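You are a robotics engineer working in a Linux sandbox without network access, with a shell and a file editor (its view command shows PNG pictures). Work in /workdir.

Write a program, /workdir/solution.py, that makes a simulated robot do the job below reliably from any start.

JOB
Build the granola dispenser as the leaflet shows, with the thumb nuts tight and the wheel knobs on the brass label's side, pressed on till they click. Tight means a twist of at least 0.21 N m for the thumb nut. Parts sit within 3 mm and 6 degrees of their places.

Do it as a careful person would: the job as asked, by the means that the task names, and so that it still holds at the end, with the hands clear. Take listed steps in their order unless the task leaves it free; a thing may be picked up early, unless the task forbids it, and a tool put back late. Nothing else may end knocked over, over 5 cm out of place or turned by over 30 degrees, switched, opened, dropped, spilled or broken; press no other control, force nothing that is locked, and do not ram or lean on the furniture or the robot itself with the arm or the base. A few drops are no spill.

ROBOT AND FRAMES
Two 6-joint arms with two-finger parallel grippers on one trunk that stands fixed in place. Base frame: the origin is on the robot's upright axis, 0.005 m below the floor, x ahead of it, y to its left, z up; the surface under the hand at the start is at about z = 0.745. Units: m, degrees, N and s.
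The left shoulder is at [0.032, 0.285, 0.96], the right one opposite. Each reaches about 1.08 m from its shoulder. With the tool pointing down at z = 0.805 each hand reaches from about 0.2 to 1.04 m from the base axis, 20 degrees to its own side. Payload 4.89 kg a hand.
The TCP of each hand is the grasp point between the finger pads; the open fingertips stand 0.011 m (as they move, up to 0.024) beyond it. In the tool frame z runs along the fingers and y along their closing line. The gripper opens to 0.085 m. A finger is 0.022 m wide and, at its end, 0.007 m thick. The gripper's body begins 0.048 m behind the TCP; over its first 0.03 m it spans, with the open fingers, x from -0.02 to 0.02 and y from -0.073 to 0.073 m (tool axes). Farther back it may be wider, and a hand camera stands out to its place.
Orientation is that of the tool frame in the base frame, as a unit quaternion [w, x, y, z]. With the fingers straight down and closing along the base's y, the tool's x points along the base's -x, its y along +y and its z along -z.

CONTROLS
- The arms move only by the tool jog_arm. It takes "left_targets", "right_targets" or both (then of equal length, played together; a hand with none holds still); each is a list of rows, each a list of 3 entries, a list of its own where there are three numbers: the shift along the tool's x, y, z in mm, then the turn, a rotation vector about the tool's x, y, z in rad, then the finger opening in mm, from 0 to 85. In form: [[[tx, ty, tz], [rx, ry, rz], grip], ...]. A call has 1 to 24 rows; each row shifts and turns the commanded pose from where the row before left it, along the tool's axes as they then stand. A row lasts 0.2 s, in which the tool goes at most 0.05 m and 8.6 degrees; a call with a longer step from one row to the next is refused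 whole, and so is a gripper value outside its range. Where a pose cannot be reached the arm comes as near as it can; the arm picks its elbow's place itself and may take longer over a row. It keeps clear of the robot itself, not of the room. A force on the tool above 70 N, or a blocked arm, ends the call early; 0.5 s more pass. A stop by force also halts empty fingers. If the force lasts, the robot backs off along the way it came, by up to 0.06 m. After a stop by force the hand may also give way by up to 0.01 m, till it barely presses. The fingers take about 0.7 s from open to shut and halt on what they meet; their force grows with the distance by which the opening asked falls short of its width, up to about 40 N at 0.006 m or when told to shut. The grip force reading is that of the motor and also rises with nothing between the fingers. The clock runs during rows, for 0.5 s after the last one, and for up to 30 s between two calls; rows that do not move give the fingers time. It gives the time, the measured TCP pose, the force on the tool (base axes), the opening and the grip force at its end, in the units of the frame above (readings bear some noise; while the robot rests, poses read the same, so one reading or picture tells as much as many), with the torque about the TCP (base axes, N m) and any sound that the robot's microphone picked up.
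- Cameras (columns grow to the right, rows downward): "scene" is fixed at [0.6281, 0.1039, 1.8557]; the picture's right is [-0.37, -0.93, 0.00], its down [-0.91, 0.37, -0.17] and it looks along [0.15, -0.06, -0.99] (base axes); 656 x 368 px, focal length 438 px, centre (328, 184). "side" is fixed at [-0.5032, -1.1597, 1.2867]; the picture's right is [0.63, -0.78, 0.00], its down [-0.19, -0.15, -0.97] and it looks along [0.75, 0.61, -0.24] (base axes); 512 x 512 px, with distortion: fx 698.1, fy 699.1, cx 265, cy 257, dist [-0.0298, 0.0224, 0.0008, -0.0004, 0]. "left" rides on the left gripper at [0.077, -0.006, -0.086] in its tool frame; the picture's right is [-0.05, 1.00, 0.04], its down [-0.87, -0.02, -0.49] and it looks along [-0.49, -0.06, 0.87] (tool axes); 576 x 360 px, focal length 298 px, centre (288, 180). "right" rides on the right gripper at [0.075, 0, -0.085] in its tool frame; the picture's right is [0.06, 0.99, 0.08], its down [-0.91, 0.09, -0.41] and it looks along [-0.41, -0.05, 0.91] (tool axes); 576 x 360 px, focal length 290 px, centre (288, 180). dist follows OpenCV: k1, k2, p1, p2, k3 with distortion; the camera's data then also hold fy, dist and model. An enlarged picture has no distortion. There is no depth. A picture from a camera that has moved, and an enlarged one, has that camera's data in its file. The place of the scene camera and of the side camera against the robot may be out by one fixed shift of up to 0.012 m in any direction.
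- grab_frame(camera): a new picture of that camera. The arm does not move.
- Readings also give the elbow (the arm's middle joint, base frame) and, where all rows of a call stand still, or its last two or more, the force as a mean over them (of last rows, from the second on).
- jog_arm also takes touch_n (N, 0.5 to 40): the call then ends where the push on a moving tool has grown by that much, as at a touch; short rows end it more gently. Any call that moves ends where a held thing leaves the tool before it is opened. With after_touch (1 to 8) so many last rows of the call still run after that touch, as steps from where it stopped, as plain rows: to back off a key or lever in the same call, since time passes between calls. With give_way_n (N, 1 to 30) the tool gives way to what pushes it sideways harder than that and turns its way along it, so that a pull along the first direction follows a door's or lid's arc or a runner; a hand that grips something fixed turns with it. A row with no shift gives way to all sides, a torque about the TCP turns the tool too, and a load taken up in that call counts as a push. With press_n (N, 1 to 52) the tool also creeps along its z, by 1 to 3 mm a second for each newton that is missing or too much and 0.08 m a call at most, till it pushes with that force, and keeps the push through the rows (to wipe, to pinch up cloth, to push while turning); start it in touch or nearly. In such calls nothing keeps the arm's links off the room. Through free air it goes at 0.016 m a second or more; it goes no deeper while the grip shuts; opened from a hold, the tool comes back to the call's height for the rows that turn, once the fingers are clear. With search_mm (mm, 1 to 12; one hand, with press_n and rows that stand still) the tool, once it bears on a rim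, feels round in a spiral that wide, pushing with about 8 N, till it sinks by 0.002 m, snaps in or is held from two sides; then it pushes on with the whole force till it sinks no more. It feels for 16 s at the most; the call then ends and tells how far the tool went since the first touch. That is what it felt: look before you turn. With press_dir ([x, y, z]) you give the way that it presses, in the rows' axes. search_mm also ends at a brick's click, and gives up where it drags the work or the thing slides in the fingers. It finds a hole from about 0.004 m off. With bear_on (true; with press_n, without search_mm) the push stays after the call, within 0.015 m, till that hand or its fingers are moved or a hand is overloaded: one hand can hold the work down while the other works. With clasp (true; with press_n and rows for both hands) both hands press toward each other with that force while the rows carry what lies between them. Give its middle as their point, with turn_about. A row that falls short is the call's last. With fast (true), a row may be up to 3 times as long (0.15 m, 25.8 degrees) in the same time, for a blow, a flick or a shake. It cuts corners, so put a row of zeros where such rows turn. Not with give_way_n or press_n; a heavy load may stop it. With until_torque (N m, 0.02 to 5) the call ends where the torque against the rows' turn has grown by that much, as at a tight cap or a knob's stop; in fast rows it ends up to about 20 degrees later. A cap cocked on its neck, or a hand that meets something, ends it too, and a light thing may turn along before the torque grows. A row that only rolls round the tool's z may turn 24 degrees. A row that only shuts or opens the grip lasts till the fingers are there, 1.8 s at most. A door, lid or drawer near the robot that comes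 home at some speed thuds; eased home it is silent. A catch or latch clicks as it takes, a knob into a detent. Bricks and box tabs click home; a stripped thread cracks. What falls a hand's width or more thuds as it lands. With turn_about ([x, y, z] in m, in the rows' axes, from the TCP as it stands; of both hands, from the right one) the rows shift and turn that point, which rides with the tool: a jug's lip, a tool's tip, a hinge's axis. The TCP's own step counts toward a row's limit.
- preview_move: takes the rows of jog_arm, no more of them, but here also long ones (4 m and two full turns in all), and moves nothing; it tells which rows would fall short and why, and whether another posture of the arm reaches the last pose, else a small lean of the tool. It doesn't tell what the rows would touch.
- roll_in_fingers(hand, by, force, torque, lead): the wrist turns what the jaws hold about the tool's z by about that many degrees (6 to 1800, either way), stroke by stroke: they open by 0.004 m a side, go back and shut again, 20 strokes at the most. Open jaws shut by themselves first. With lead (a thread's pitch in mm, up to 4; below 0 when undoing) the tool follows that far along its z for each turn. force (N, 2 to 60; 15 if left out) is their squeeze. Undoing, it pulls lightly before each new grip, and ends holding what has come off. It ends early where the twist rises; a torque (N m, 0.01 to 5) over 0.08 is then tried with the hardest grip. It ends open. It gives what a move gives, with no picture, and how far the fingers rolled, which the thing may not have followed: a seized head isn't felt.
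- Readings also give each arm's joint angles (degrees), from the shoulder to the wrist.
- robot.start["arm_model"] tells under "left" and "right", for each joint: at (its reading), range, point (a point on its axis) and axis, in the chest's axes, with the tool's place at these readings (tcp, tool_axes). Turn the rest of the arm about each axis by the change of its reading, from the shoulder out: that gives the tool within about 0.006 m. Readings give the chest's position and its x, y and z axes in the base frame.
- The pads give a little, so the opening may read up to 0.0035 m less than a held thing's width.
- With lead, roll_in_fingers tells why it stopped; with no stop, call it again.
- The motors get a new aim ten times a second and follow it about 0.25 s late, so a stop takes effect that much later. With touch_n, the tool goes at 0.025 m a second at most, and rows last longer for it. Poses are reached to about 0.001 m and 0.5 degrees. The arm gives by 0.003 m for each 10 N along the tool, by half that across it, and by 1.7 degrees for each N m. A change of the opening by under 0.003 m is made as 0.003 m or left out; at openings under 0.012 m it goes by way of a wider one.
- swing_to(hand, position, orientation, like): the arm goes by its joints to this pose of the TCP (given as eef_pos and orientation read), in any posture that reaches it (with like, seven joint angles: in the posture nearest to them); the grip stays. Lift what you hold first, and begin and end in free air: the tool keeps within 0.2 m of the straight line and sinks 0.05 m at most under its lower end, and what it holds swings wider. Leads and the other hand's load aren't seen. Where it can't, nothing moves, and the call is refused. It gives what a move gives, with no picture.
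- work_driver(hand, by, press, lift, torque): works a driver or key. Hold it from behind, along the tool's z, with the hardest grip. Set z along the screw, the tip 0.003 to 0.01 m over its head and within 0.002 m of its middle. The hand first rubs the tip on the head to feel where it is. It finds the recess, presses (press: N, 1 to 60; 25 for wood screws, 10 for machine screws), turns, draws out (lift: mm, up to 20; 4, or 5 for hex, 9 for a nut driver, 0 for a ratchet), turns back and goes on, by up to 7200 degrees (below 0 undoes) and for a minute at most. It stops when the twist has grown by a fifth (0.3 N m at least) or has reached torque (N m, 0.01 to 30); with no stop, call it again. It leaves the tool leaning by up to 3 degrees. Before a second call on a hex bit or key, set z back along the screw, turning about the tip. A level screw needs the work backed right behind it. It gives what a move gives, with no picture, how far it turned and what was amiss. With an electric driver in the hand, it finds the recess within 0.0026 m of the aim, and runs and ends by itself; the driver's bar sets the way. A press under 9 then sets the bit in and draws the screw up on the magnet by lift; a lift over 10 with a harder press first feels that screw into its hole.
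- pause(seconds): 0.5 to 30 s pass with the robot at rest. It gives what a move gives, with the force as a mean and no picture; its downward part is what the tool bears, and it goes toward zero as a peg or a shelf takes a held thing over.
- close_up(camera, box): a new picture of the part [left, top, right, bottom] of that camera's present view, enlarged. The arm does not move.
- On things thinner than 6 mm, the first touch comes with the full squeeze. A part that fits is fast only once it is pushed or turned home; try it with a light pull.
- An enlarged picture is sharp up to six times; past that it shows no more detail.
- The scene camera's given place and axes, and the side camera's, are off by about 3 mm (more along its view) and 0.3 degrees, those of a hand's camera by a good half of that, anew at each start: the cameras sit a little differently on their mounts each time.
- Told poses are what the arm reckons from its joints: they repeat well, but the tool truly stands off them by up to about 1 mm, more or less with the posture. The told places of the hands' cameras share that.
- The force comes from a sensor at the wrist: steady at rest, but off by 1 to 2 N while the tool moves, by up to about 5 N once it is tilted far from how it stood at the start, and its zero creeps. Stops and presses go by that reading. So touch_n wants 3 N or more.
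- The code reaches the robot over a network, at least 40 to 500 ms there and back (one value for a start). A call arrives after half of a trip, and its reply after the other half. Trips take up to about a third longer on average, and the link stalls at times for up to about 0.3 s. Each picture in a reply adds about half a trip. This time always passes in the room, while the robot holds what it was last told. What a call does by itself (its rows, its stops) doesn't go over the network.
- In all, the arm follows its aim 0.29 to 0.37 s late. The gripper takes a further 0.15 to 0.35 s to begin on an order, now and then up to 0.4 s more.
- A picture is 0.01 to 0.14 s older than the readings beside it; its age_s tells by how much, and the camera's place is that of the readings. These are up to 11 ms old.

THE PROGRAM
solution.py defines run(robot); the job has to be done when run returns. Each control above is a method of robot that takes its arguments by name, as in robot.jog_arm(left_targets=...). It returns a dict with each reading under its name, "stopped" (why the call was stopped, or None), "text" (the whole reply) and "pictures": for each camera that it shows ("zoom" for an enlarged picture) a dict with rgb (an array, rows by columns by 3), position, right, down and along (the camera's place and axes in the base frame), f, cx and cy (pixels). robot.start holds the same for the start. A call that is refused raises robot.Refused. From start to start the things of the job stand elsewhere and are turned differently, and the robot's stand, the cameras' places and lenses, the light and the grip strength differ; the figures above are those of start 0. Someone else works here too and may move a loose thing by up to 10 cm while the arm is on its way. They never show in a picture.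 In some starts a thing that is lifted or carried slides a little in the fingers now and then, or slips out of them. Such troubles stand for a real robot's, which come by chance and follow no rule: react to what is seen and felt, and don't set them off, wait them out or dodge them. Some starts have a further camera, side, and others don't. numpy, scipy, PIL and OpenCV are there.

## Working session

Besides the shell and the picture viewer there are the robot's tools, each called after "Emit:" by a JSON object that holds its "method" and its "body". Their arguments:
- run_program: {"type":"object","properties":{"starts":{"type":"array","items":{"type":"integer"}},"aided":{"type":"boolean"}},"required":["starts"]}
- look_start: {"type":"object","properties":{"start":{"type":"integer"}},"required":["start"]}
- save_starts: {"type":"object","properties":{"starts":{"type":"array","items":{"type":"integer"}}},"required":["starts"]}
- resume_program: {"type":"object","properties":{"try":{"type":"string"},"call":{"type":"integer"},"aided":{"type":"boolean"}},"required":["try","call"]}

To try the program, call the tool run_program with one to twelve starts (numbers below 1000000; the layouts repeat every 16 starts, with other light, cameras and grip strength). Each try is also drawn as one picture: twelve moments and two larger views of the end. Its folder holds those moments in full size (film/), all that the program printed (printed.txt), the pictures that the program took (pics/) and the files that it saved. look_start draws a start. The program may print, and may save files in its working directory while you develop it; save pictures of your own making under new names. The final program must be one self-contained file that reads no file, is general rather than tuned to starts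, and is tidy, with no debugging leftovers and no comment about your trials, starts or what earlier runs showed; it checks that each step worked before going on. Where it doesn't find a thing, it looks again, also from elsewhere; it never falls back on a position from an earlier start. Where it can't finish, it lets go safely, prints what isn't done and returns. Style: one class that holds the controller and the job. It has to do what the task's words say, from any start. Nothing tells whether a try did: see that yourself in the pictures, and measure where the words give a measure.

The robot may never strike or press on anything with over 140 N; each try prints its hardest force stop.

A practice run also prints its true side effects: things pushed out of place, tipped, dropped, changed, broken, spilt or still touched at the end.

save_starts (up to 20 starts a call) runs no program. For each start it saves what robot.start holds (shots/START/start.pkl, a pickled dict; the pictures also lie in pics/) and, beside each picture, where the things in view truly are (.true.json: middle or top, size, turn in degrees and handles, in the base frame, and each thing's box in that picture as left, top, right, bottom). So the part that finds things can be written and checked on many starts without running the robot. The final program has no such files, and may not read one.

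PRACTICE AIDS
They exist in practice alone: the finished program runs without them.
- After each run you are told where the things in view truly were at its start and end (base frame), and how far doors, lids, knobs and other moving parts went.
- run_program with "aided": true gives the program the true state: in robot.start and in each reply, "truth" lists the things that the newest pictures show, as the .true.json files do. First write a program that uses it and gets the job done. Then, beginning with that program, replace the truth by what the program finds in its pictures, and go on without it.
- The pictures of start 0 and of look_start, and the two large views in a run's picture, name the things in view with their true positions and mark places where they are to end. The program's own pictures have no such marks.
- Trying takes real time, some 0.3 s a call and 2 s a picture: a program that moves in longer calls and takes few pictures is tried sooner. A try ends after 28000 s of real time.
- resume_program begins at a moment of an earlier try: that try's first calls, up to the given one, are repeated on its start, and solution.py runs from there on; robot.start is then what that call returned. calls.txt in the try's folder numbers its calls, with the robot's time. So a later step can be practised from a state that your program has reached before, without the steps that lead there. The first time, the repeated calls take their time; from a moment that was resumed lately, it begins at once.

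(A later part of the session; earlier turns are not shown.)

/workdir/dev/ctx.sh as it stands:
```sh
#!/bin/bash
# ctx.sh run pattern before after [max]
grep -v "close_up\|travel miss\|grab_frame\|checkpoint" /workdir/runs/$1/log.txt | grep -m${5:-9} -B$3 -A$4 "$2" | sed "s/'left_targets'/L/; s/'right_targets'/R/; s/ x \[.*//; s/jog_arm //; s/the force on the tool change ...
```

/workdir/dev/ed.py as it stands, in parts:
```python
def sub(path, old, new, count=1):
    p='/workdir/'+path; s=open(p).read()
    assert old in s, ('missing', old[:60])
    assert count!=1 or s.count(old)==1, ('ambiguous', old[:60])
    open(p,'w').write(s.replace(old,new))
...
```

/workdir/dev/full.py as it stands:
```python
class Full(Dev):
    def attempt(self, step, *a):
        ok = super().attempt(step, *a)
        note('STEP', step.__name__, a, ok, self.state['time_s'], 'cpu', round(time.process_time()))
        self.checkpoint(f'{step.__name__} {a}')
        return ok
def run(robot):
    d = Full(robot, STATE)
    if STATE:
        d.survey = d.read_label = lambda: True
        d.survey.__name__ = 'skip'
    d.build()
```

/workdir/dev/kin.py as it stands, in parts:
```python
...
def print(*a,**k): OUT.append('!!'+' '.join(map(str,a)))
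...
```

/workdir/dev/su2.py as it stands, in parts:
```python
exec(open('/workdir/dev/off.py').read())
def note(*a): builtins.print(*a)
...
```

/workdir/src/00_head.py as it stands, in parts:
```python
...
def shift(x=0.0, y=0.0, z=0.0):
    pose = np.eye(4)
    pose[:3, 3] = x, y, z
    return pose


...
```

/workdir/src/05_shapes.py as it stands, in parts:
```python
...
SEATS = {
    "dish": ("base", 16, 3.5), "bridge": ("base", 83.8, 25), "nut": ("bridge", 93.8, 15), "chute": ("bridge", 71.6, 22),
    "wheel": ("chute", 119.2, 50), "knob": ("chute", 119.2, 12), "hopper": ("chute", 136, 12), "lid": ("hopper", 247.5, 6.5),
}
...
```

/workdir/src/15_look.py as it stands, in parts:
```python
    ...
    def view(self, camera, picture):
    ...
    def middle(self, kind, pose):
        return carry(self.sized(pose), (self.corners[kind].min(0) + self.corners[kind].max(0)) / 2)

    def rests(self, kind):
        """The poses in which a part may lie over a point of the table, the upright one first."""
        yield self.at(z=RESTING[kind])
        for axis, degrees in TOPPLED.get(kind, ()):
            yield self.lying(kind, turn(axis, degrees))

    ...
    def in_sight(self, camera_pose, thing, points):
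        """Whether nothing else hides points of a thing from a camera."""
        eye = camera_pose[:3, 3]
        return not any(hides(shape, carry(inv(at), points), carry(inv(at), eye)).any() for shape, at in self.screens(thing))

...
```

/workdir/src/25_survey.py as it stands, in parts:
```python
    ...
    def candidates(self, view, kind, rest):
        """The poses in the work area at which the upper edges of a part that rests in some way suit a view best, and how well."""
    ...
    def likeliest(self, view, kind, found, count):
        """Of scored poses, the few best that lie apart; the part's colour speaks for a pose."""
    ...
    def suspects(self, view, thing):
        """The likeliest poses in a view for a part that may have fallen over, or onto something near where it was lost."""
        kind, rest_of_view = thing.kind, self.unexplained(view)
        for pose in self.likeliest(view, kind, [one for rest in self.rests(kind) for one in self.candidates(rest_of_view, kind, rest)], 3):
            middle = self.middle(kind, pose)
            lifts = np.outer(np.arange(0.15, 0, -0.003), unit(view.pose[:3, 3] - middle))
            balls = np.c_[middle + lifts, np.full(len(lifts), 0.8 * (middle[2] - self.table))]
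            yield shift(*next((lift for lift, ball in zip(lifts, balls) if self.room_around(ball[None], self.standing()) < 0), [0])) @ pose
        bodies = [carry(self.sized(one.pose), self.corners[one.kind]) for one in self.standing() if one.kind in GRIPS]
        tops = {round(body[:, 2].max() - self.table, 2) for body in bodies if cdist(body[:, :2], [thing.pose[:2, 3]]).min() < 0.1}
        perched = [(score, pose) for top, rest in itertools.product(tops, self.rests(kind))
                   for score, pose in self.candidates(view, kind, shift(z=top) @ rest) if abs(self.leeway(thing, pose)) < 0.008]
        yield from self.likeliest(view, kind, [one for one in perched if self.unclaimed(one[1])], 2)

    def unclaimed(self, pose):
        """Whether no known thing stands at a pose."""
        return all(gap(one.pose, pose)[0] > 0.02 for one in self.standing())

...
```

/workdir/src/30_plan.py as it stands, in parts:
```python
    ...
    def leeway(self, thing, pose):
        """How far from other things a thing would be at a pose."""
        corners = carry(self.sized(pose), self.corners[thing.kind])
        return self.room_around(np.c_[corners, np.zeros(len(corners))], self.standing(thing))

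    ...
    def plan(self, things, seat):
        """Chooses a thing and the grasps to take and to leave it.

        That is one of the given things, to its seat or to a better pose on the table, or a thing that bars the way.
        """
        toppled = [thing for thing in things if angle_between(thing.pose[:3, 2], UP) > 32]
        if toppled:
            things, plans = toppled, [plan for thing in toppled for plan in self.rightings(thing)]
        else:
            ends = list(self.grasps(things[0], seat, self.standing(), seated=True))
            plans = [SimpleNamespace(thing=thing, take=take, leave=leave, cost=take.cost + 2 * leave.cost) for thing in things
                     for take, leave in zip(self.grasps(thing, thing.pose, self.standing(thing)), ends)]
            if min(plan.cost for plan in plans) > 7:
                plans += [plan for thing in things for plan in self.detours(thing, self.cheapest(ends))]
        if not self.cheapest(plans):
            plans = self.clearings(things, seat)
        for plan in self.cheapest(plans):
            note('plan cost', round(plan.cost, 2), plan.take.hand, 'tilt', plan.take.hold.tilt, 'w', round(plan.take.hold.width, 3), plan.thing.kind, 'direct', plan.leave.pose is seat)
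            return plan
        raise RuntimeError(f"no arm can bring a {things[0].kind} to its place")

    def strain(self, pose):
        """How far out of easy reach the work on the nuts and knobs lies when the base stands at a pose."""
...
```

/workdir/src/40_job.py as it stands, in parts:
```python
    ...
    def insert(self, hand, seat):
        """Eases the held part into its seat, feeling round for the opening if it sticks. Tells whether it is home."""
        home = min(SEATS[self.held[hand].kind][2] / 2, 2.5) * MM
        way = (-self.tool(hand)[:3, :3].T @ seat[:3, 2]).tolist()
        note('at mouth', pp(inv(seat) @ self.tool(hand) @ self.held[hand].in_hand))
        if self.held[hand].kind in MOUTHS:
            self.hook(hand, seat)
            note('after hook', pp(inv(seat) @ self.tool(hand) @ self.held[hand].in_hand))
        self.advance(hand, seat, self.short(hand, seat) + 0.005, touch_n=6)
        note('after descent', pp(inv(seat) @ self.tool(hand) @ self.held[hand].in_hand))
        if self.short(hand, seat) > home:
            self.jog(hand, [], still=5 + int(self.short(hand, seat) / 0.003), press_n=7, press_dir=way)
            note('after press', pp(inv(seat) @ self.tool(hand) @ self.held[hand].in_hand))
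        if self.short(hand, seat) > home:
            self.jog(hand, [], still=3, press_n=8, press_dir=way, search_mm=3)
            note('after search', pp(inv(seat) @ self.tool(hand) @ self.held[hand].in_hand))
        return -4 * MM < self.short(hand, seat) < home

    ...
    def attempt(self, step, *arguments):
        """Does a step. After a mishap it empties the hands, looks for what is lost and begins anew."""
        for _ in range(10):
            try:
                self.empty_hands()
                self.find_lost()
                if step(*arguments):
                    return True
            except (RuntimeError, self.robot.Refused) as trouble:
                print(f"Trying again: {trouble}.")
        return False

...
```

```bash
cd /workdir && cat > /tmp/e4.py <<'EOF'
import sys; sys.path.insert(0,'/workdir/dev')
from ed import *
sub('src/25_survey.py','''        perched = [(score, pose) for top, rest in itertools.product(tops, self.rests(kind))
                   for score, pose in self.candidates(view, kind, shift(z=top) @ rest) if abs(self.leeway(thing, pose)) < 0.008]
        yield from self.likeliest(view, kind, [one for one in perched if self.unclaimed(one[1])], 2)
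''','''        perched = [(score, pose) for top, rest in itertools.product(tops, self.rests(kind))
                   for score, pose in self.candidates(view, kind, shift(z=top) @ rest) if abs(self.leeway(thing, pose)) < 0.008
                   and self.unclaimed(pose) and self.in_sight(view.pose, thing, self.middle(kind, pose)[None])]
        yield from self.likeliest(view, kind, perched, 2)
''')
sub('src/30_plan.py','''            return plan
        raise''','''            return plan
        for thing in things:
            thing.lost = True
        raise''')
sub('src/40_job.py','''begins anew."""
        for _ in range(10):''','''begins anew, unless the same keeps happening."""
        troubles = []
        for _ in range(14):''')
sub('src/40_job.py','''                print(f"Trying again: {trouble}.")
''','''                troubles.append(str(trouble))
                if troubles.count(str(trouble)) > 3:
                    break
                print(f"Trying again: {trouble}.")
''')
EOF
python3 /tmp/e4.py; dev/mk.sh dev/full.py; cat dev/ins.py | head -30; python3 dev/ins.py 024 dish bridge | cut -c1-200 | head -50
```

```text
import sys,re,glob
run,kinds=sys.argv[1],sys.argv[2:]
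for f in sorted(glob.glob(f'/workdir/runs/{run}*/log.txt'),key=lambda f:int(re.search(r'start(\d+)',f)[1])):
    kind=None; out=[]; lastF=''
    for l in open(f):
        m=re.search(r'plan cost (\S+) (\w+) tilt (\S+) w \S+ (\w+) direct (\w+)',l)
        if m:
            kind=m[4]
            if kind in kinds: out.append(f'\n  {kind} {m[2][0]}{m[3]}{"" if m[5]=="True" else "S"}')
        if kind not in kinds: continue
        m=re.search(r'# (at mouth|after \w+|result|thread \S+ \S+) \[(\S+) (\S+) (\S+) \| (\S+) (\S+) (\S+)\]',l)
        if m and m[1]!='at mouth': out.append(f'{m[1].replace("after ","")[:1]}{m[4]}' if m[1]!='result' else f'R({m[2]},{m[3]},{m[4]},{(float(m[7])+90)%180-90:.1f})')
        elif m: out.append('/')
        m=re.search(r'# (rolled|squeeze) (.*)',l)
        if m: out.append(m[1][:2]+':'+' '.join('%.1f'%(float(x)*1000) if '.' in x else x for x in m[2].split()))
        if 'Trying' in l: out.append('!'+l.split(':')[1].strip()[4:24])
    if out: print(re.search(r'start\d+',f)[0],' '.join(out)[:900])
start48 
  dish r-10 / d2.5 p2.3 s-0.4 R(-0.4,0.2,-1.6,0.4) 
  dish r0 / d-1.1 R(-0.3,-0.5,-1.2,0.1) 
  bridge r0 !fingers missed the b !rm can bring a bridg !rm can bring a bridg !rm can bring a bridg !rm can bring a bridg !rm can bring a bridg !rm can bring a bridg
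start49 
  dish r-20 / d-1.0 R(-0.4,-0.3,-1.5,-0.0) 
  dish l-10S 
  dish r0 / d1.5 R(0.6,0.2,-1.2,0.1) 
  bridge r-10 / d0.3 R(-0.6,-0.4,0.1,-0.1)
start51 
  dish r-10 / d-0.9 R(-0.1,0.5,-1.2,0.0) 
  dish r-20 / d2.9 p2.6 s-0.6 R(0.7,-0.4,-1.6,0.2) 
  bridge r-10 / d5.6 p5.5 s0.5 R(-0.7,-0.1,0.0,-0.2)
start54 
  dish l-20 / d-1.0 R(-0.6,-0.3,-1.5,-0.3) 
  dish r-20 / d-0.8 R(-0.1,0.1,-1.4,-0.0) 
  bridge r-30 / d21.7 p21.7 s-0.4 R(-2.0,-0.2,-0.2,-0.0)
start55 
  dish l0 / d0.5 R(-0.5,0.3,-0.6,-0.1) 
  dish l-20 / d-0.9 R(0.8,0.4,-1.8,-0.1) 
  bridge l0 / d8.9 p-0.3 R(0.0,0.2,-0.1,0.0)
start57 
  dish l-20 / d-1.4 R(0.2,-0.0,-1.4,-0.2) 
  dish r-10S 
  dish l-20 / d-1.5 R(-0.1,0.6,-1.5,-0.1) 
  bridge l-10 / d17.0 p11.2 s0.1 R(0.5,-1.3,0.4,0.2)
start58 
  dish l0 / d-1.0 R(-0.2,0.1,-1.2,-0.1) 
  dish l-10 / d-1.4 R(-0.6,0.3,-1.0,-0.0) 
  bridge l0 / d4.7 p-0.3 R(-0.5,0.1,0.0,0.0)
start59 
  dish l10 !dish slipped out of  
  dish l10 / d-0.9 R(-0.8,0.7,-1.2,0.3) 
  dish r0 / d1.7 R(-0.2,0.5,-1.0,-0.1) 
  bridge r-20 / d1.3 R(-0.6,0.3,1.1,0.1)
start60 
  dish r0 / d-0.8 R(0.4,-0.0,-0.9,0.1) 
  dish r0 / d-0.7 R(-0.3,-0.4,-1.2,-0.2) 
  bridge r10 / d5.2 p4.9 s-0.4 R(-0.4,-1.5,0.2,-1.2)
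start61 
  dish l-10 / d-0.4 R(0.1,-0.4,-0.5,0.0) 
  dish l0 / d-0.6 R(0.1,-0.3,-0.6,0.2) 
  bridge l-10 / d6.5 p0.4 R(-0.0,-0.6,0.4,0.0)
start62 
  dish l-20 / d-0.5 R(-0.2,-0.0,-1.1,-0.0) 
  dish r0S 
  dish l-20 / d-0.4 R(-0.4,-0.3,-0.8,-0.1) 
  bridge l-10 / d0.9 R(0.3,-0.4,0.2,0.2)
start63 
  dish l0 / d-0.4 R(0.0,0.3,-0.7,0.1) 
```

```bash
cd /workdir && cat > /tmp/e5.py <<'EOF'
import sys; sys.path.insert(0,'/workdir/dev')
from ed import *
sub('src/05_shapes.py','"dish": ("base", 16, 3.5)','"dish": ("base", 15.2, 4.3)')
sub('src/40_job.py','min(SEATS[self.held[hand].kind][2] / 2, 2.5)','min(0.4 * SEATS[self.held[hand].kind][2], 2.5)')
EOF
python3 /tmp/e5.py; dev/mk.sh dev/full.py; OMP_NUM_THREADS=1 python3 dev/kin.py "[7]"
```

```text
7 |di l0:1.8 l-20:2.7 |br l0:0.6 |dr |nu l0:2.5 l0:1.8 |ma |ch l0:0.4 r-38:3.7 |wh r0:1.7 l0:2.0 |kn l60:3.2 l38:4.0 |ma l0:2.2S l-20:7.2S |ho l-10:0.6 r-52:7.2S l0:1.8 |li l-20:3.6 l-20:3.8 rows 1575 t 31
```

Emit:
{"method": "run_program", "body": {"starts": [70,71,72,73,74,75,76,77,78,79,80,81]}}

```text
start 70: the program ran to its end; ended at 1312 s after 464 calls; force stops 0; side effects: none; picture: runs/028_start70/film.png
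truly, at the start (base frame, m): granola dispenser base middle [0.924, 0.031, 0.801], turned 176.0 degrees; bridge plate middle [0.68, 0.022, 0.755], turned -103.0 degrees; crumb dish middle [0.767, 0.47, 0.758], turned 63.0 degrees; granola chute middle [0.634, 0.418, 0.786], turned -124.0 degrees; portion wheel middle [0.74, 0.339, 0.768], turned -109.0 degrees; granola hopper middle [0.892, 0.251, 0.807], turned 10.0 degrees; hopper lid middle [0.757, 0.245, 0.763], turned -150.0 degrees; crumb dish middle [0.695, -0.312, 0.758], turned 31.0 degrees; granola chute middle [0.844, -0.438, 0.786], turned 81.0 degrees; portion wheel middle [0.787, -0.266, 0.768], turned -93.0 degrees; granola hopper middle [1.055, -0.187, 0.807], turned -64.0 degrees; hopper lid middle [0.914, -0.184, 0.763], turned -165.0 degrees; thumb nut middle [0.675, 0.505, 0.757], turned -177.0 degrees; wheel knob middle [0.66, -0.207, 0.761], turned 106.0 degrees; thumb nut middle [0.923, 0.408, 0.757], turned -61.0 degrees; wheel knob middle [0.642, -0.524, 0.761], turned 46.0 degrees
truly, at the end (base frame, m): granola dispenser base middle [0.75, 0.102, 0.801], turned 175.0 degrees; bridge plate middle [0.75, 0.103, 0.835], turned 175.0 degrees; crumb dish middle [0.799, 0.097, 0.773], turned -5.0 degrees; granola chute middle [0.799, 0.098, 0.855], turned 175.0 degrees; portion wheel middle [0.702, 0.113, 0.865], turned 175.0 degrees; granola hopper middle [0.799, 0.098, 0.937], turned -5.0 degrees; hopper lid middle [0.701, 0.107, 1.0], turned 175.0 degrees; crumb dish middle [0.701, 0.106, 0.773], turned -5.0 degrees; granola chute middle [0.701, 0.106, 0.855], turned 175.0 degrees; portion wheel middle [0.8, 0.105, 0.865], turned 175.0 degrees; granola hopper middle [0.701, 0.106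, 0.937], turned -5.0 degrees; hopper lid middle [0.799, 0.098, 1.0], turned 175.0 degrees; thumb nut middle [0.871, 0.092, 0.847], turned 1.0 degrees; wheel knob middle [0.803, 0.138, 0.865], turned 175.0 degrees; thumb nut middle [0.63, 0.112, 0.847], turned 118.0 degrees; wheel knob middle [0.705, 0.146, 0.865], turned 175.0 degrees
Trying again: the wheel slipped out of the fingers.
The dispenser is built.

start 71: the program ran to its end; ended at 510 s after 284 calls; force stops 11, the hardest at 259 N; side effects: gd dish1 is still touched; picture: runs/028_start71/film.png
truly, at the start (base frame, m): granola dispenser base middle [0.817, 0.15, 0.799], turned -79.0 degrees; bridge plate middle [0.654, 0.105, 0.752], turned -69.0 degrees; crumb dish middle [0.616, 0.385, 0.755], turned -31.0 degrees; granola chute middle [0.782, 0.493, 0.784], turned -138.0 degrees; portion wheel middle [0.722, 0.386, 0.766], turned -79.0 degrees; granola hopper middle [0.905, 0.315, 0.804], turned -46.0 degrees; hopper lid middle [0.733, 0.611, 0.76], turned -89.0 degrees; crumb dish middle [0.915, -0.096, 0.755], turned 155.0 degrees; granola chute middle [0.998, -0.163, 0.784], turned 51.0 degrees; portion wheel middle [0.88, -0.242, 0.766], turned -110.0 degrees; granola hopper middle [1.055, 0.011, 0.804], turned -159.0 degrees; hopper lid middle [1.013, 0.197, 0.76], turned -24.0 degrees; thumb nut middle [0.803, 0.383, 0.755], turned 105.0 degrees; wheel knob middle [0.817, -0.26, 0.759], turned 179.0 degrees; thumb nut middle [0.587, 0.46, 0.755], turned -120.0 degrees; wheel knob middle [0.797, -0.084, 0.759], turned 73.0 degrees
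truly, at the end (base frame, m): granola dispenser base middle [0.809, 0.163, 0.799], turned -79.0 degrees; bridge plate middle [0.669, 0.129, 0.752], turned -69.0 degrees; crumb dish middle [0.819, 0.115, 0.77], turned -79.0 degrees; granola chute middle [0.782, 0.493, 0.784], turned -138.0 degrees; portion wheel middle [0.722, 0.386, 0.766], turned -79.0 degrees; granola hopper middle [0.905, 0.315, 0.804], turned -46.0 degrees; hopper lid middle [0.733, 0.611, 0.76], turned -89.0 degrees; crumb dish middle [0.274, -0.746, 1.062], turned -60.0 degrees; granola chute middle [0.998, -0.163, 0.784], turned 51.0 degrees; portion wheel middle [0.88, -0.242, 0.766], turned -110.0 degrees; granola hopper middle [1.055, 0.011, 0.804], turned -159.0 degrees; hopper lid middle [1.013, 0.197, 0.76], turned -24.0 degrees; thumb nut middle [0.803, 0.383, 0.755], turned 105.0 degrees; wheel knob middle [0.817, -0.26, 0.759], turned 179.0 degrees; thumb nut middle [0.587, 0.46, 0.755], turned -120.0 degrees; wheel knob middle [0.824, -0.067, 0.762], turned 63.0 degrees
 after the stop); the commanded pose is now the measured one.
Trying again: the right arm didn't arrive: stopped in row 12 (right hand): the force on the tool passed its limit at 77 N (the readings are from after the stop); the commanded pose is now the measured one.
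Trying again: the right arm didn't arrive: stopped in row 13 (right hand): the force on the tool passed its limit at 179 N (the readings are from after the stop); the commanded pose is now the measured one.
Trying again: the right arm didn't arrive: stopped in row 15 (right hand): the force on the tool passed its limit at 259 N (the readings are from after the stop); the commanded pose is now the measured one.
Trying again: the right arm didn't arrive: stopped in row 14 (right hand): the force on the tool passed its limit at 135 N (the readings are from after the stop); the commanded pose is now the measured one.
Trying again: the right arm didn't arrive: stopped in row 14 (right hand): the force on the tool passed its limit at 96 N (the readings are from after the stop); the commanded pose is now the measured one.
Trying again: the right arm didn't arrive: stopped in row 14 (right hand): the force on the tool passed its limit at 96 N (the readings are from after the stop); the commanded pose is now the measured one.
Trying again: the right arm didn't arrive: stopped in row 14 (right hand): the arm was blocked (forearm on something outside); the commanded pose is now the measured one.
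Trying again: the right arm didn't arrive: stopped in row 14 (right hand): the force on the tool passed its limit at 96 N (the readings are from after the stop); the commanded pose is now the measured one.
Trying again: the right arm didn't arrive: stopped in row 15 (right hand): the force on the tool passed its limit at 70 N (the readings are from after the stop); the commanded pose is now the measured one.
Trying again: the right arm didn't arrive: stopped in row 3 (right hand): the arm was blocked (forearm on something outside); the commanded pose is now the measured one.
Not clear of the work: the right arm didn't arrive: stopped in row 3 (right hand): the arm was blocked (forearm on something outside); the commanded pose is now the measured one.
Not done: second dish, bridge, drawing the base near, first nut, second nut, making ready for the chutes, first chute, second chute, first wheel, second wheel, first knob, second knob, making ready for the hoppers, first hopper, second hopper, first lid, second lid.

start 72: the program did not end by itself; ended at 99 s after 76 calls; force stops 0; side effects: none; picture: runs/028_start72/film.png
truly, at the start (base frame, m): granola dispenser base middle [0.834, 0.053, 0.796], turned -72.0 degrees; bridge plate middle [0.651, -0.156, 0.75], turned 71.0 degrees; crumb dish middle [0.69, 0.339, 0.753], turned 80.0 degrees; granola chute middle [0.955, 0.206, 0.781], turned -135.0 degrees; portion wheel middle [0.825, 0.339, 0.763], turned -106.0 degrees; granola hopper middle [0.786, 0.23, 0.801], turned -159.0 degrees; hopper lid middle [0.772, -0.3, 0.758], turned 4.0 degrees; crumb dish middle [0.634, -0.379, 0.753], turned 48.0 degrees; granola chute middle [0.865, -0.278, 0.781], turned -83.0 degrees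; portion wheel middle [0.639, 0.097, 0.763], turned -77.0 degrees; granola hopper middle [0.967, -0.109, 0.801], turned 1.0 degrees; hopper lid middle [0.771, -0.175, 0.758], turned -118.0 degrees; thumb nut middle [0.914, 0.343, 0.752], turned -37.0 degrees; wheel knob middle [0.924, -0.42, 0.757], turned -121.0 degrees; thumb nut middle [0.679, 0.255, 0.752], turned 18.0 degrees; wheel knob middle [0.975, -0.29, 0.757], turned -143.0 degrees
truly, at the end (base frame, m): granola dispenser base middle [0.834, 0.053, 0.796], turned -72.0 degrees; bridge plate middle [0.651, -0.156, 0.75], turned 71.0 degrees; crumb dish middle [0.69, 0.339, 0.753], turned 80.0 degrees; granola chute middle [0.955, 0.206, 0.781], turned -135.0 degrees; portion wheel middle [0.825, 0.339, 0.763], turned -106.0 degrees; granola hopper middle [0.786, 0.23, 0.801], turned -159.0 degrees; hopper lid middle [0.772, -0.3, 0.758], turned 4.0 degrees; crumb dish middle [0.634, -0.379, 0.753], turned 48.0 degrees; granola chute middle [0.865, -0.278, 0.781], turned -83.0 degrees; portion wheel middle [0.639, 0.097, 0.763], turned -77.0 degrees; granola hopper middle [0.967, -0.109, 0.801], turned 1.0 degrees; hopper lid middle [0.771, -0.175, 0.758], turned -118.0 degrees; thumb nut middle [0.914, 0.343, 0.752], turned -37.0 degrees; wheel knob middle [0.924, -0.42, 0.757], turned -121.0 degrees; thumb nut middle [0.679, 0.255, 0.752], turned 18.0 degrees; wheel knob middle [0.975, -0.29, 0.757], turned -143.0 degrees

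start 73: the program ran to its end; ended at 937 s after 273 calls; force stops 0; side effects: none; picture: runs/028_start73/film.png
truly, at the start (base frame, m): granola dispenser base middle [0.956, 0.328, 0.783], turned -168.0 degrees; bridge plate middle [0.68, 0.185, 0.735], turned -78.0 degrees; crumb dish middle [0.827, 0.765, 0.738], turned -143.0 degrees; granola chute middle [0.923, 0.641, 0.768], turned -57.0 degrees; portion wheel middle [1.007, 0.074, 0.749], turned -83.0 degrees; granola hopper middle [0.939, 0.531, 0.788], turned -57.0 degrees; hopper lid middle [0.881, 0.01, 0.743], turned -135.0 degrees; crumb dish middle [0.964, -0.183, 0.738], turned -174.0 degrees; granola chute middle [0.75, -0.165, 0.768], turned 64.0 degrees; portion wheel middle [0.662, 0.51, 0.749], turned 107.0 degrees; granola hopper middle [0.838, 0.137, 0.788], turned 89.0 degrees; hopper lid middle [0.813, 0.584, 0.743], turned 154.0 degrees; thumb nut middle [0.775, 0.435, 0.738], turned 6.0 degrees; wheel knob middle [0.84, 0.462, 0.742], turned -28.0 degrees; thumb nut middle [0.83, -0.232, 0.738], turned 145.0 degrees; wheel knob middle [0.794, -0.064, 0.742], turned -147.0 degrees
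truly, at the end (base frame, m): granola dispenser base middle [0.809, 0.329, 0.783], turned -168.0 degrees; bridge plate middle [0.809, 0.329, 0.818], turned 12.0 degrees; crumb dish middle [0.859, 0.338, 0.754], turned -168.0 degrees; granola chute middle [0.76, 0.318, 0.839], turned 12.0 degrees; portion wheel middle [0.757, 0.327, 0.848], turned -168.0 degrees; granola hopper middle [0.939, 0.531, 0.788], turned -57.0 degrees; hopper lid middle [0.881, 0.01, 0.743], turned -135.0 degrees; crumb dish middle [0.76, 0.316, 0.754], turned -168.0 degrees; granola chute middle [0.858, 0.339, 0.839], turned 12.0 degrees; portion wheel middle [0.856, 0.346, 0.848], turned -168.0 degrees; granola hopper middle [0.838, 0.137, 0.788], turned 89.0 degrees; hopper lid middle [0.813, 0.584, 0.743], turned 154.0 degrees; thumb nut middle [0.931, 0.355, 0.83], turned 24.0 degrees; wheel knob middle [0.84, 0.462, 0.742], turned -28.0 degrees; thumb nut middle [0.688, 0.301, 0.83], turned -135.0 degrees; wheel knob middle [0.848, 0.382, 0.847], turned 16.0 degrees
Trying again: the left arm has no clear way.
Trying again: the left arm has no clear way.
Trying again: the left arm has no clear way.
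Not done: first knob, second knob, making ready for the hoppers, first hopper, second hopper, first lid, second lid.

start 74: the program ran to its end; ended at 1083 s after 375 calls; force stops 0; side effects: none; picture: runs/028_start74/film.png
truly, at the start (base frame, m): granola dispenser base middle [0.825, 0.025, 0.785], turned -100.0 degrees; bridge plate middle [0.661, 0.004, 0.739], turned -75.0 degrees; crumb dish middle [0.68, 0.233, 0.742], turned -85.0 degrees; granola chute middle [0.947, 0.197, 0.77], turned 153.0 degrees; portion wheel middle [0.945, -0.197, 0.752], turned 66.0 degrees; granola hopper middle [0.855, 0.375, 0.79], turned 167.0 degrees; hopper lid middle [0.642, 0.362, 0.747], turned 11.0 degrees; crumb dish middle [0.744, -0.186, 0.742], turned -88.0 degrees; granola chute middle [1.082, -0.308, 0.77], turned 63.0 degrees; portion wheel middle [0.824, -0.324, 0.752], turned -69.0 degrees; granola hopper middle [1.066, -0.146, 0.79], turned 153.0 degrees; hopper lid middle [0.977, 0.0, 0.747], turned -75.0 degrees; thumb nut middle [0.72, 0.467, 0.741], turned 51.0 degrees; wheel knob middle [0.773, 0.325, 0.745], turned 43.0 degrees; thumb nut middle [0.74, -0.35, 0.741], turned 145.0 degrees; wheel knob middle [0.804, -0.389, 0.745], turned -67.0 degrees
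truly, at the end (base frame, m): granola dispenser base middle [0.825, 0.026, 0.785], turned -100.0 degrees; bridge plate middle [0.825, 0.026, 0.818], turned -100.0 degrees; crumb dish middle [0.834, 0.073, 0.757], turned -100.0 degrees; granola chute middle [0.834, 0.074, 0.838], turned 80.0 degrees; portion wheel middle [0.81, -0.019, 0.847], turned -100.0 degrees; granola hopper middle [0.818, -0.021, 0.918], turned 80.0 degrees; hopper lid middle [0.834, 0.074, 0.98], turned 80.0 degrees; crumb dish middle [0.817, -0.022, 0.757], turned -101.0 degrees; granola chute middle [0.817, -0.021, 0.838], turned 80.0 degrees; portion wheel middle [0.828, 0.076, 0.847], turned -101.0 degrees; granola hopper middle [0.835, 0.073, 0.918], turned -100.0 degrees; hopper lid middle [0.818, -0.021, 0.98], turned -100.0 degrees; thumb nut middle [0.847, 0.143, 0.83], turned -153.0 degrees; wheel knob middle [0.778, -0.013, 0.847], turned 79.0 degrees; thumb nut middle [0.804, -0.092, 0.83], turned -16.0 degrees; wheel knob middle [0.795, 0.082, 0.847], turned 80.0 degrees
The dispenser is built.

start 75: the program ran to its end; ended at 1255 s after 396 calls; force stops 0; side effects: none; picture: runs/028_start75/film.png
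truly, at the start (base frame, m): granola dispenser base middle [0.818, 0.09, 0.783], turned -92.0 degrees; bridge plate middle [0.649, 0.192, 0.736], turned 109.0 degrees; crumb dish middle [0.663, 0.527, 0.739], turned 79.0 degrees; granola chute middle [0.958, 0.205, 0.768], turned -53.0 degrees; portion wheel middle [0.69, 0.435, 0.749], turned -61.0 degrees; granola hopper middle [0.805, 0.576, 0.789], turned 53.0 degrees; hopper lid middle [0.805, -0.27, 0.744], turned -165.0 degrees; crumb dish middle [0.803, -0.13, 0.739], turned -133.0 degrees; granola chute middle [1.024, 0.025, 0.768], turned 176.0 degrees; portion wheel middle [0.853, 0.377, 0.749], turned 33.0 degrees; granola hopper middle [0.976, -0.274, 0.789], turned -142.0 degrees; hopper lid middle [0.971, 0.12, 0.744], turned -154.0 degrees; thumb nut middle [0.738, 0.275, 0.738], turned -145.0 degrees; wheel knob middle [0.569, 0.445, 0.742], turned 137.0 degrees; thumb nut middle [0.861, -0.32, 0.738], turned 89.0 degrees; wheel knob middle [0.696, -0.269, 0.742], turned -81.0 degrees
truly, at the end (base frame, m): granola dispenser base middle [0.818, 0.09, 0.783], turned -92.0 degrees; bridge plate middle [0.819, 0.09, 0.819], turned 88.0 degrees; crumb dish middle [0.82, 0.141, 0.754], turned -92.0 degrees; granola chute middle [0.818, 0.04, 0.839], turned -92.0 degrees; portion wheel middle [0.81, 0.04, 0.849], turned -92.0 degrees; granola hopper middle [0.822, 0.14, 0.923], turned -92.0 degrees; hopper lid middle [0.821, 0.14, 0.988], turned -92.0 degrees; crumb dish middle [0.817, 0.04, 0.754], turned 88.0 degrees; granola chute middle [0.821, 0.141, 0.839], turned 88.0 degrees; portion wheel middle [0.814, 0.141, 0.849], turned -92.0 degrees; granola hopper middle [0.817, 0.04, 0.923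], turned -92.0 degrees; hopper lid middle [0.817, 0.041, 0.988], turned -92.0 degrees; thumb nut middle [0.823, 0.214, 0.831], turned 159.0 degrees; wheel knob middle [0.78, 0.142, 0.849], turned 88.0 degrees; thumb nut middle [0.815, -0.035, 0.831], turned 76.0 degrees; wheel knob middle [0.776, 0.041, 0.849], turned 88.0 degrees
The dispenser is built.

start 76: the program ran to its end; ended at 1072 s after 390 calls; force stops 0; side effects: none; picture: runs/028_start76/film.png
truly, at the start (base frame, m): granola dispenser base middle [0.816, -0.201, 0.78], turned -8.0 degrees; bridge plate middle [0.624, -0.156, 0.735], turned -92.0 degrees; crumb dish middle [0.685, 0.148, 0.738], turned 17.0 degrees; granola chute middle [0.917, 0.182, 0.766], turned 174.0 degrees; portion wheel middle [0.733, 0.276, 0.748], turned -72.0 degrees; granola hopper middle [0.927, 0.059, 0.785], turned -26.0 degrees; hopper lid middle [1.016, -0.085, 0.743], turned 9.0 degrees; crumb dish middle [0.797, -0.007, 0.738], turned 40.0 degrees; granola chute middle [0.706, -0.574, 0.766], turned 179.0 degrees; portion wheel middle [0.87, -0.452, 0.748], turned -62.0 degrees; granola hopper middle [0.87, -0.579, 0.785], turned -151.0 degrees; hopper lid middle [0.769, -0.383, 0.743], turned -96.0 degrees; thumb nut middle [0.657, -0.401, 0.737], turned -86.0 degrees; wheel knob middle [0.607, -0.633, 0.741], turned 52.0 degrees; thumb nut middle [0.662, 0.034, 0.737], turned -146.0 degrees; wheel knob middle [0.758, 0.362, 0.741], turned 139.0 degrees
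truly, at the end (base frame, m): granola dispenser base middle [0.789, -0.2, 0.78], turned -8.0 degrees; bridge plate middle [0.788, -0.2, 0.813], turned 172.0 degrees; crumb dish middle [0.836, -0.206, 0.753], turned -8.0 degrees; granola chute middle [0.742, -0.193, 0.833], turned 172.0 degrees; portion wheel middle [0.741, -0.2, 0.842], turned -9.0 degrees; granola hopper middle [0.742, -0.193, 0.913], turned -8.0 degrees; hopper lid middle [0.742, -0.192, 0.974], turned -8.0 degrees; crumb dish middle [0.741, -0.192, 0.753], turned -9.0 degrees; granola chute middle [0.835, -0.207, 0.833], turned 171.0 degrees; portion wheel middle [0.834, -0.214, 0.842], turned -9.0 degrees; granola hopper middle [0.836, -0.206, 0.913], turned 171.0 degrees; hopper lid middle [0.836, -0.207, 0.974], turned -9.0 degrees; thumb nut middle [0.672, -0.182, 0.825], turned 60.0 degrees; wheel knob middle [0.829, -0.246, 0.842], turned 171.0 degrees; thumb nut middle [0.906, -0.217, 0.825], turned -46.0 degrees; wheel knob middle [0.736, -0.232, 0.842], turned -9.0 degrees
The dispenser is built.

start 77: the program ran to its end; ended at 1531 s after 508 calls; force stops 0; side effects: none; picture: runs/028_start77/film.png
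truly, at the start (base frame, m): granola dispenser base middle [0.907, 0.144, 0.79], turned 17.0 degrees; bridge plate middle [0.665, 0.142, 0.744], turned -73.0 degrees; crumb dish middle [0.596, 0.449, 0.747], turned -73.0 degrees; granola chute middle [0.874, 0.616, 0.776], turned 160.0 degrees; portion wheel middle [0.786, 0.531, 0.757], turned -109.0 degrees; granola hopper middle [0.861, 0.428, 0.796], turned -85.0 degrees; hopper lid middle [0.768, 0.273, 0.752], turned -162.0 degrees; crumb dish middle [0.736, -0.053, 0.747], turned 161.0 degrees; granola chute middle [1.072, -0.11, 0.776], turned 37.0 degrees; portion wheel middle [1.001, -0.101, 0.757], turned -32.0 degrees; granola hopper middle [0.934, -0.033, 0.796], turned 17.0 degrees; hopper lid middle [0.956, -0.264, 0.752], turned -15.0 degrees; thumb nut middle [0.658, 0.572, 0.746], turned -15.0 degrees; wheel knob middle [0.748, 0.431, 0.751], turned -106.0 degrees; thumb nut middle [0.772, -0.242, 0.746], turned -116.0 degrees; wheel knob middle [0.785, -0.355, 0.751], turned -72.0 degrees
truly, at the end (base frame, m): granola dispenser base middle [0.777, 0.132, 0.79], turned 8.0 degrees; bridge plate middle [0.776, 0.132, 0.824], turned 8.0 degrees; crumb dish middle [0.728, 0.126, 0.762], turned -173.0 degrees; granola chute middle [0.824, 0.139, 0.844], turned 7.0 degrees; portion wheel middle [0.825, 0.132, 0.854], turned 7.0 degrees; granola hopper middle [0.728, 0.127, 0.925], turned 8.0 degrees; hopper lid middle [0.729, 0.127, 0.988], turned -173.0 degrees; crumb dish middle [0.825, 0.139, 0.762], turned -172.0 degrees; granola chute middle [0.728, 0.127, 0.844], turned 8.0 degrees; portion wheel middle [0.729, 0.119, 0.854], turned 8.0 degrees; granola hopper middle [0.824, 0.14,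 0.925], turned 7.0 degrees; hopper lid middle [0.824, 0.14, 0.988], turned 7.0 degrees; thumb nut middle [0.896, 0.149, 0.836], turned 36.0 degrees; wheel knob middle [0.733, 0.087, 0.854], turned -172.0 degrees; thumb nut middle [0.657, 0.116, 0.836], turned 9.0 degrees; wheel knob middle [0.829, 0.099, 0.854], turned -173.0 degrees
Trying again: the bridge slipped out of the fingers.
Trying again: the hopper slipped out of the fingers.
The dispenser is built.

start 78: the program ran to its end; ended at 1532 s after 547 calls; force stops 0; side effects: none; picture: runs/028_start78/film.png
truly, at the start (base frame, m): granola dispenser base middle [0.908, 0.148, 0.785], turned 168.0 degrees; bridge plate middle [0.662, 0.089, 0.738], turned -85.0 degrees; crumb dish middle [0.806, 0.306, 0.741], turned -81.0 degrees; granola chute middle [0.901, 0.338, 0.77], turned 55.0 degrees; portion wheel middle [0.614, 0.418, 0.751], turned -87.0 degrees; granola hopper middle [0.857, 0.465, 0.791], turned -117.0 degrees; hopper lid middle [0.595, 0.525, 0.746], turned 45.0 degrees; crumb dish middle [0.757, -0.319, 0.741], turned 152.0 degrees; granola chute middle [0.891, -0.336, 0.77], turned 176.0 degrees; portion wheel middle [0.812, -0.146, 0.751], turned -33.0 degrees; granola hopper middle [1.058, -0.173, 0.791], turned 77.0 degrees; hopper lid middle [0.696, -0.139, 0.746], turned 174.0 degrees; thumb nut middle [0.723, -0.239, 0.74], turned -122.0 degrees; wheel knob middle [0.66, 0.287, 0.745], turned -14.0 degrees; thumb nut middle [0.807, 0.572, 0.74], turned -173.0 degrees; wheel knob middle [0.771, -0.061, 0.745], turned -179.0 degrees
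truly, at the end (base frame, m): granola dispenser base middle [0.759, 0.164, 0.785], turned 167.0 degrees; bridge plate middle [0.758, 0.163, 0.82], turned -13.0 degrees; crumb dish middle [0.808, 0.152, 0.756], turned 167.0 degrees; granola chute middle [0.71, 0.174, 0.841], turned -12.0 degrees; portion wheel middle [0.809, 0.16, 0.85], turned 166.0 degrees; granola hopper middle [0.807, 0.152, 0.924], turned 167.0 degrees; hopper lid middle [0.709, 0.175, 0.989], turned 168.0 degrees; crumb dish middle [0.71, 0.175, 0.756], turned 167.0 degrees; granola chute middle [0.807, 0.152, 0.841], turned 167.0 degrees; portion wheel middle [0.711, 0.181, 0.85], turned 167.0 degrees; granola hopper middle [0.709, 0.174, 0.924], turned 168.0 degrees; hopper lid middle [0.807, 0.152, 0.989], turned -13.0 degrees; thumb nut middle [0.638, 0.191, 0.832], turned -125.0 degrees; wheel knob middle [0.719, 0.214, 0.85], turned 167.0 degrees; thumb nut middle [0.879, 0.136, 0.832], turned 116.0 degrees; wheel knob middle [0.817, 0.193, 0.85], turned -13.0 degrees
Trying again: the lid slipped out of the fingers.
The dispenser is built.

start 79: the program ran to its end; ended at 1324 s after 422 calls; force stops 0; side effects: none; picture: runs/028_start79/film.png
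truly, at the start (base frame, m): granola dispenser base middle [0.817, -0.075, 0.792], turned -94.0 degrees; bridge plate middle [0.642, -0.092, 0.744], turned -96.0 degrees; crumb dish middle [0.725, 0.233, 0.747], turned 106.0 degrees; granola chute middle [0.784, 0.358, 0.777], turned -100.0 degrees; portion wheel middle [0.873, 0.268, 0.758], turned -131.0 degrees; granola hopper middle [0.953, 0.161, 0.798], turned -16.0 degrees; hopper lid middle [0.834, 0.161, 0.752], turned -117.0 degrees; crumb dish middle [0.713, -0.621, 0.747], turned -164.0 degrees; granola chute middle [1.038, -0.267, 0.777], turned -10.0 degrees; portion wheel middle [0.865, -0.459, 0.758], turned -71.0 degrees; granola hopper middle [0.966, -0.18, 0.798], turned 124.0 degrees; hopper lid middle [0.75, -0.304, 0.752], turned 27.0 degrees; thumb nut middle [0.746, 0.145, 0.746], turned 62.0 degrees; wheel knob middle [0.9, 0.335, 0.751], turned -94.0 degrees; thumb nut middle [0.66, -0.426, 0.746], turned 164.0 degrees; wheel knob middle [0.659, -0.375, 0.751], turned 102.0 degrees
truly, at the end (base frame, m): granola dispenser base middle [0.818, -0.074, 0.792], turned -94.0 degrees; bridge plate middle [0.819, -0.074, 0.828], turned -94.0 degrees; crumb dish middle [0.822, -0.024, 0.763], turned -94.0 degrees; granola chute middle [0.823, -0.023, 0.849], turned -94.0 degrees; portion wheel middle [0.807, -0.124, 0.858], turned -94.0 degrees; granola hopper middle [0.823, -0.023, 0.934], turned -94.0 degrees; hopper lid middle [0.815, -0.124, 0.999], turned -95.0 degrees; crumb dish middle [0.815, -0.125, 0.763], turned -94.0 degrees; granola chute middle [0.815, -0.124, 0.849], turned 85.0 degrees; portion wheel middle [0.815, -0.023, 0.858], turned -94.0 degrees; granola hopper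 middle [0.815, -0.125, 0.934], turned -95.0 degrees; hopper lid middle [0.822, -0.023, 0.999], turned 86.0 degrees; thumb nut middle [0.828, 0.051, 0.84], turned -174.0 degrees; wheel knob middle [0.781, -0.02, 0.858], turned 85.0 degrees; thumb nut middle [0.809, -0.2, 0.84], turned -15.0 degrees; wheel knob middle [0.773, -0.122, 0.858], turned 86.0 degrees
Trying again: the fingers missed the bridge.
Trying again: the wheel lies the other way round.
The dispenser is built.

start 80: the program ran to its end; ended at 1282 s after 400 calls; force stops 0; side effects: none; picture: runs/028_start80/film.png
truly, at the start (base frame, m): granola dispenser base middle [0.87, -0.112, 0.795], turned 166.0 degrees; bridge plate middle [0.654, -0.132, 0.75], turned -108.0 degrees; crumb dish middle [0.775, 0.146, 0.753], turned -113.0 degrees; granola chute middle [1.089, 0.274, 0.781], turned 21.0 degrees; portion wheel middle [0.838, 0.241, 0.763], turned -118.0 degrees; granola hopper middle [1.011, 0.121, 0.8], turned 37.0 degrees; hopper lid middle [0.801, -0.488, 0.758], turned -43.0 degrees; crumb dish middle [0.752, -0.276, 0.753], turned -79.0 degrees; granola chute middle [0.572, -0.447, 0.781], turned -141.0 degrees; portion wheel middle [0.871, 0.126, 0.763], turned 168.0 degrees; granola hopper middle [0.671, -0.525, 0.8], turned 70.0 degrees; hopper lid middle [1.001, -0.276, 0.758], turned 178.0 degrees; thumb nut middle [0.912, 0.335, 0.752], turned -67.0 degrees; wheel knob middle [0.775, 0.23, 0.756], turned 77.0 degrees; thumb nut middle [0.571, -0.356, 0.752], turned -83.0 degrees; wheel knob middle [0.899, -0.498, 0.756], turned 172.0 degrees
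truly, at the end (base frame, m): granola dispenser base middle [0.768, -0.095, 0.795], turned 166.0 degrees; bridge plate middle [0.767, -0.096, 0.829], turned 166.0 degrees; crumb dish middle [0.814, -0.107, 0.768], turned 166.0 degrees; granola chute middle [0.722, -0.084, 0.848], turned -14.0 degrees; portion wheel middle [0.724, -0.077, 0.858], turned 166.0 degrees; granola hopper middle [0.722, -0.085, 0.928], turned -14.0 degrees; hopper lid middle [0.814, -0.109, 0.99], turned -14.0 degrees; crumb dish middle [0.721, -0.084, 0.768], turned -14.0 degrees; granola chute middle [0.814, -0.108, 0.848], turned -14.0 degrees; portion wheel middle [0.816, -0.101, 0.858], turned 166.0 degrees; granola hopper middle [0.814, -0.108, 0.928], turned 166.0 degrees; hopper lid middle [0.722, -0.084, 0.99], turned 166.0 degrees; thumb nut middle [0.653, -0.066, 0.84], turned 19.0 degrees; wheel knob middle [0.825, -0.07, 0.857], turned -14.0 degrees; thumb nut middle [0.883, -0.126, 0.84], turned 63.0 degrees; wheel knob middle [0.732, -0.046, 0.857], turned 166.0 degrees
The dispenser is built.

start 81: the program ran to its end; ended at 1394 s after 489 calls; force stops 0; side effects: none; picture: runs/028_start81/film.png
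truly, at the start (base frame, m): granola dispenser base middle [0.883, -0.054, 0.793], turned -105.0 degrees; bridge plate middle [0.74, -0.011, 0.746], turned 73.0 degrees; crumb dish middle [0.903, 0.182, 0.749], turned 18.0 degrees; granola chute middle [0.961, 0.373, 0.778], turned 135.0 degrees; portion wheel middle [0.775, 0.384, 0.76], turned -125.0 degrees; granola hopper middle [0.97, 0.277, 0.799], turned 101.0 degrees; hopper lid middle [0.747, 0.476, 0.754], turned -83.0 degrees; crumb dish middle [0.651, -0.442, 0.749], turned -64.0 degrees; granola chute middle [0.904, -0.311, 0.778], turned 43.0 degrees; portion wheel middle [0.741, -0.352, 0.76], turned -100.0 degrees; granola hopper middle [1.063, -0.117, 0.799], turned 60.0 degrees; hopper lid middle [0.797, -0.458, 0.754], turned 103.0 degrees; thumb nut middle [0.935, 0.444, 0.748], turned -5.0 degrees; wheel knob middle [0.743, 0.166, 0.753], turned -108.0 degrees; thumb nut middle [0.801, -0.289, 0.748], turned 1.0 degrees; wheel knob middle [0.698, -0.301, 0.753], turned -33.0 degrees
truly, at the end (base frame, m): granola dispenser base middle [0.856, -0.041, 0.793], turned -95.0 degrees; bridge plate middle [0.855, -0.041, 0.828], turned 85.0 degrees; crumb dish middle [0.852, -0.091, 0.765], turned -95.0 degrees; granola chute middle [0.851, -0.09, 0.849], turned 85.0 degrees; portion wheel middle [0.852, 0.01, 0.858], turned -95.0 degrees; granola hopper middle [0.86, 0.01, 0.932], turned 85.0 degrees; hopper lid middle [0.851, -0.089, 0.996], turned -95.0 degrees; crumb dish middle [0.861, 0.008, 0.765], turned 85.0 degrees; granola chute middle [0.86, 0.01, 0.849], turned 85.0 degrees; portion wheel middle [0.843, -0.089, 0.858], turned -95.0 degrees; granola hopper middle [0.851, -0.089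, 0.932], turned 85.0 degrees; hopper lid middle [0.859, 0.01, 0.996], turned 85.0 degrees; thumb nut middle [0.867, 0.082, 0.84], turned -71.0 degrees; wheel knob middle [0.81, -0.086, 0.858], turned 85.0 degrees; thumb nut middle [0.845, -0.164, 0.84], turned -57.0 degrees; wheel knob middle [0.819, 0.013, 0.858], turned 85.0 degrees
Trying again: the fingers missed the dish.
Trying again: the dish slipped out of the fingers.
Trying again: the dish slipped out of the fingers.
The dispenser is built.
```

```bash
cd /workdir && W=230 dev/ctx.sh 028_start71 "Trying again" 14 12 1; echo ======; tail -5 runs/028_start72/printed.txt; tail -8 runs/028_start72/log.txt | cut -c1-200; ls runs/028_start72 | grep -v "^f_"; echo =====; W=200 dev/ctx.sh 028_start73 "no clear way" 9 0 1
```

```text
195 {L: 8} 295.5 l [0.8271, 0.1043, 0.8677] F[0.2, 0.5, -1.0] w0.0696 g0.2 
   # fit dish [196] share 0.75 [826.8 103.1 762.2 | 0.02 0.01 -78.94]
   # look dish moved [-0.6 0.0 0.1 | 0.00 0.00 0.08]
   # result [-0.6 0.0 0.1 | 0.00 0.00 0.08]
   # STEP add (dish, 1) True 295.5 cpu 62
   # plan cost 2.55 left tilt -20 w 0.056 dish direct True
197 {L: 15} 299.8 l [0.8866, -0.0798, 0.8494] F[1.0, 0.1, -1.6] w0.0696 g0.0 
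   # fit dish [198] share 0.70 [915.7 -95.6 746.7 | 0.00 -0.00 -25.01]
   # look dish moved [1.2 -1.4 -1.0 | 0.00 -0.00 0.41]
199 {L: 3} 301.6 l [0.897, -0.0873, 0.8154] F[0.3, 0.0, -1.1] w0.0696 g0.1 
200 {L: 10, touch_n: 5} 304.4 l [0.9111, -0.0937, 0.7737] F[0.7, -0.1, -1.3] w0.0696 g0.1 
   # fit dish [201] share 0.26 [916.9 -91.6 748.3 | -0.00 -0.00 -28.01]
   # look dish moved [-0.6 4.1 1.6 | -0.00 -0.00 -3.00]
202 {L: 7} 307.1 l [0.8861, -0.0823, 0.8481] F[0.9, 0.0, -1.8] w0.0696 g0.0 
   # Trying again: the fingers missed the dish.
203 {L: 24} 312.8 l [0.7278, 0.6432, 1.0958] F[0.4, 0.0, -0.5] w0.0696 g0.0 
204 {L: 22} 317.9 l [0.2718, 0.742, 1.0766] F[0.8, 0.3, -0.3] w0.0696 g0.1 
205 {L: 3} 319.3 l [0.2708, 0.7403, 1.0797] F[0.8, 0.1, -0.1] w0.0696 g0.0 
   # spot dish 0.22
   # suspect 0.25 [ 0.96 -0.05  0.76]
   # suspect 0.15 [ 0.89 -0.02  0.79]
   # suspect 0.14 [ 1.09 -0.09  0.79]
   # suspect 0.13 [ 0.93 -0.01  0.79]
223 {R: 24} 331.0 r [0.8204, -0.5421, 1.0977] F[-1.2, -0.9, -1.0] w0.0853 g0.0 
224 {R: 17} 335.2 r [0.8966, -0.0176, 0.9653] F[-0.9, -0.6, -0.1] w0.0853 g0.0 
226 {R: 13} 338.7 r [0.9382, -0.0722, 0.9272] F[-2.2, 0.2, 0.3] w0.0853 g0.1 
228 {R: 13} 342.3 r [0.9594, -0.1244, 0.9143] F[-2.8, -0.4, 0.5] w0.0853 g0.0 
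======
74 close_up {'camera': 'scene', 'box': [492, 92, 656, 184]}  4.00 times; it has an f, cx and cy of its own
75 close_up {'camera': 'scene', 'box': [492, 184, 656, 276]}  4.00 times; it has an f, cx and cy of its own
76 close_up {'camera': 'scene', 'box': [492, 276, 656, 368]}  4.00 times; it has an f, cx and cy of its own
   # spot base 0.55
   # spot lid 0.45
   # spot lid 0.43
   # spot knob 0.71
   # spot knob 0.0
calls.txt
film
film.png
log.txt
looks.pkl
pics
printed.txt
solution.py
=====
266 {L: 3} 920.3 l [0.8376, 0.4327, 0.8569] F[-1.5, 1.5, -1.5] w0.0331 g46.5 
267 {L: 4} 921.9 l [0.8418, 0.4119, 0.8574] F[-1.2, 2.1, -1.4] w0.0331 g46.7 
268 {L: 3} 923.2 l [0.8418, 0.412, 0.8574] F[-1.3, 1.8, -1.4] w0.0331 g46.6 
269 {L: 9, touch_n: 4} 925.8 l [0.8456, 0.3963, 0.8575] F[-1.5, 3.4, -1.6] w0.0331 g46.5 stopped in row 9: TOUCH
   # thread 0 0 [-0.4 0.6 -0.5 | -0.26 0.54 -90.11]
270 {L: 1} 926.7 l [0.8451, 0.3975, 0.8577] F[-1.3, 1.6, -1.3] w0.0331 g46.9 
271 {L: 2} 928.2 l [0.8451, 0.3974, 0.8577] F[-1.3, 1.7, -1.2] w0.0481 g0.1 
272 {L: 8} 930.5 l [0.8329, 0.4526, 0.9132] F[-1.0, 1.4, -1.5] w0.0481 g0.0 
   # result [0.0 0.0 0.0 | 0.00 0.00 -90.00]
   # Trying again: the left arm has no clear way.
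```

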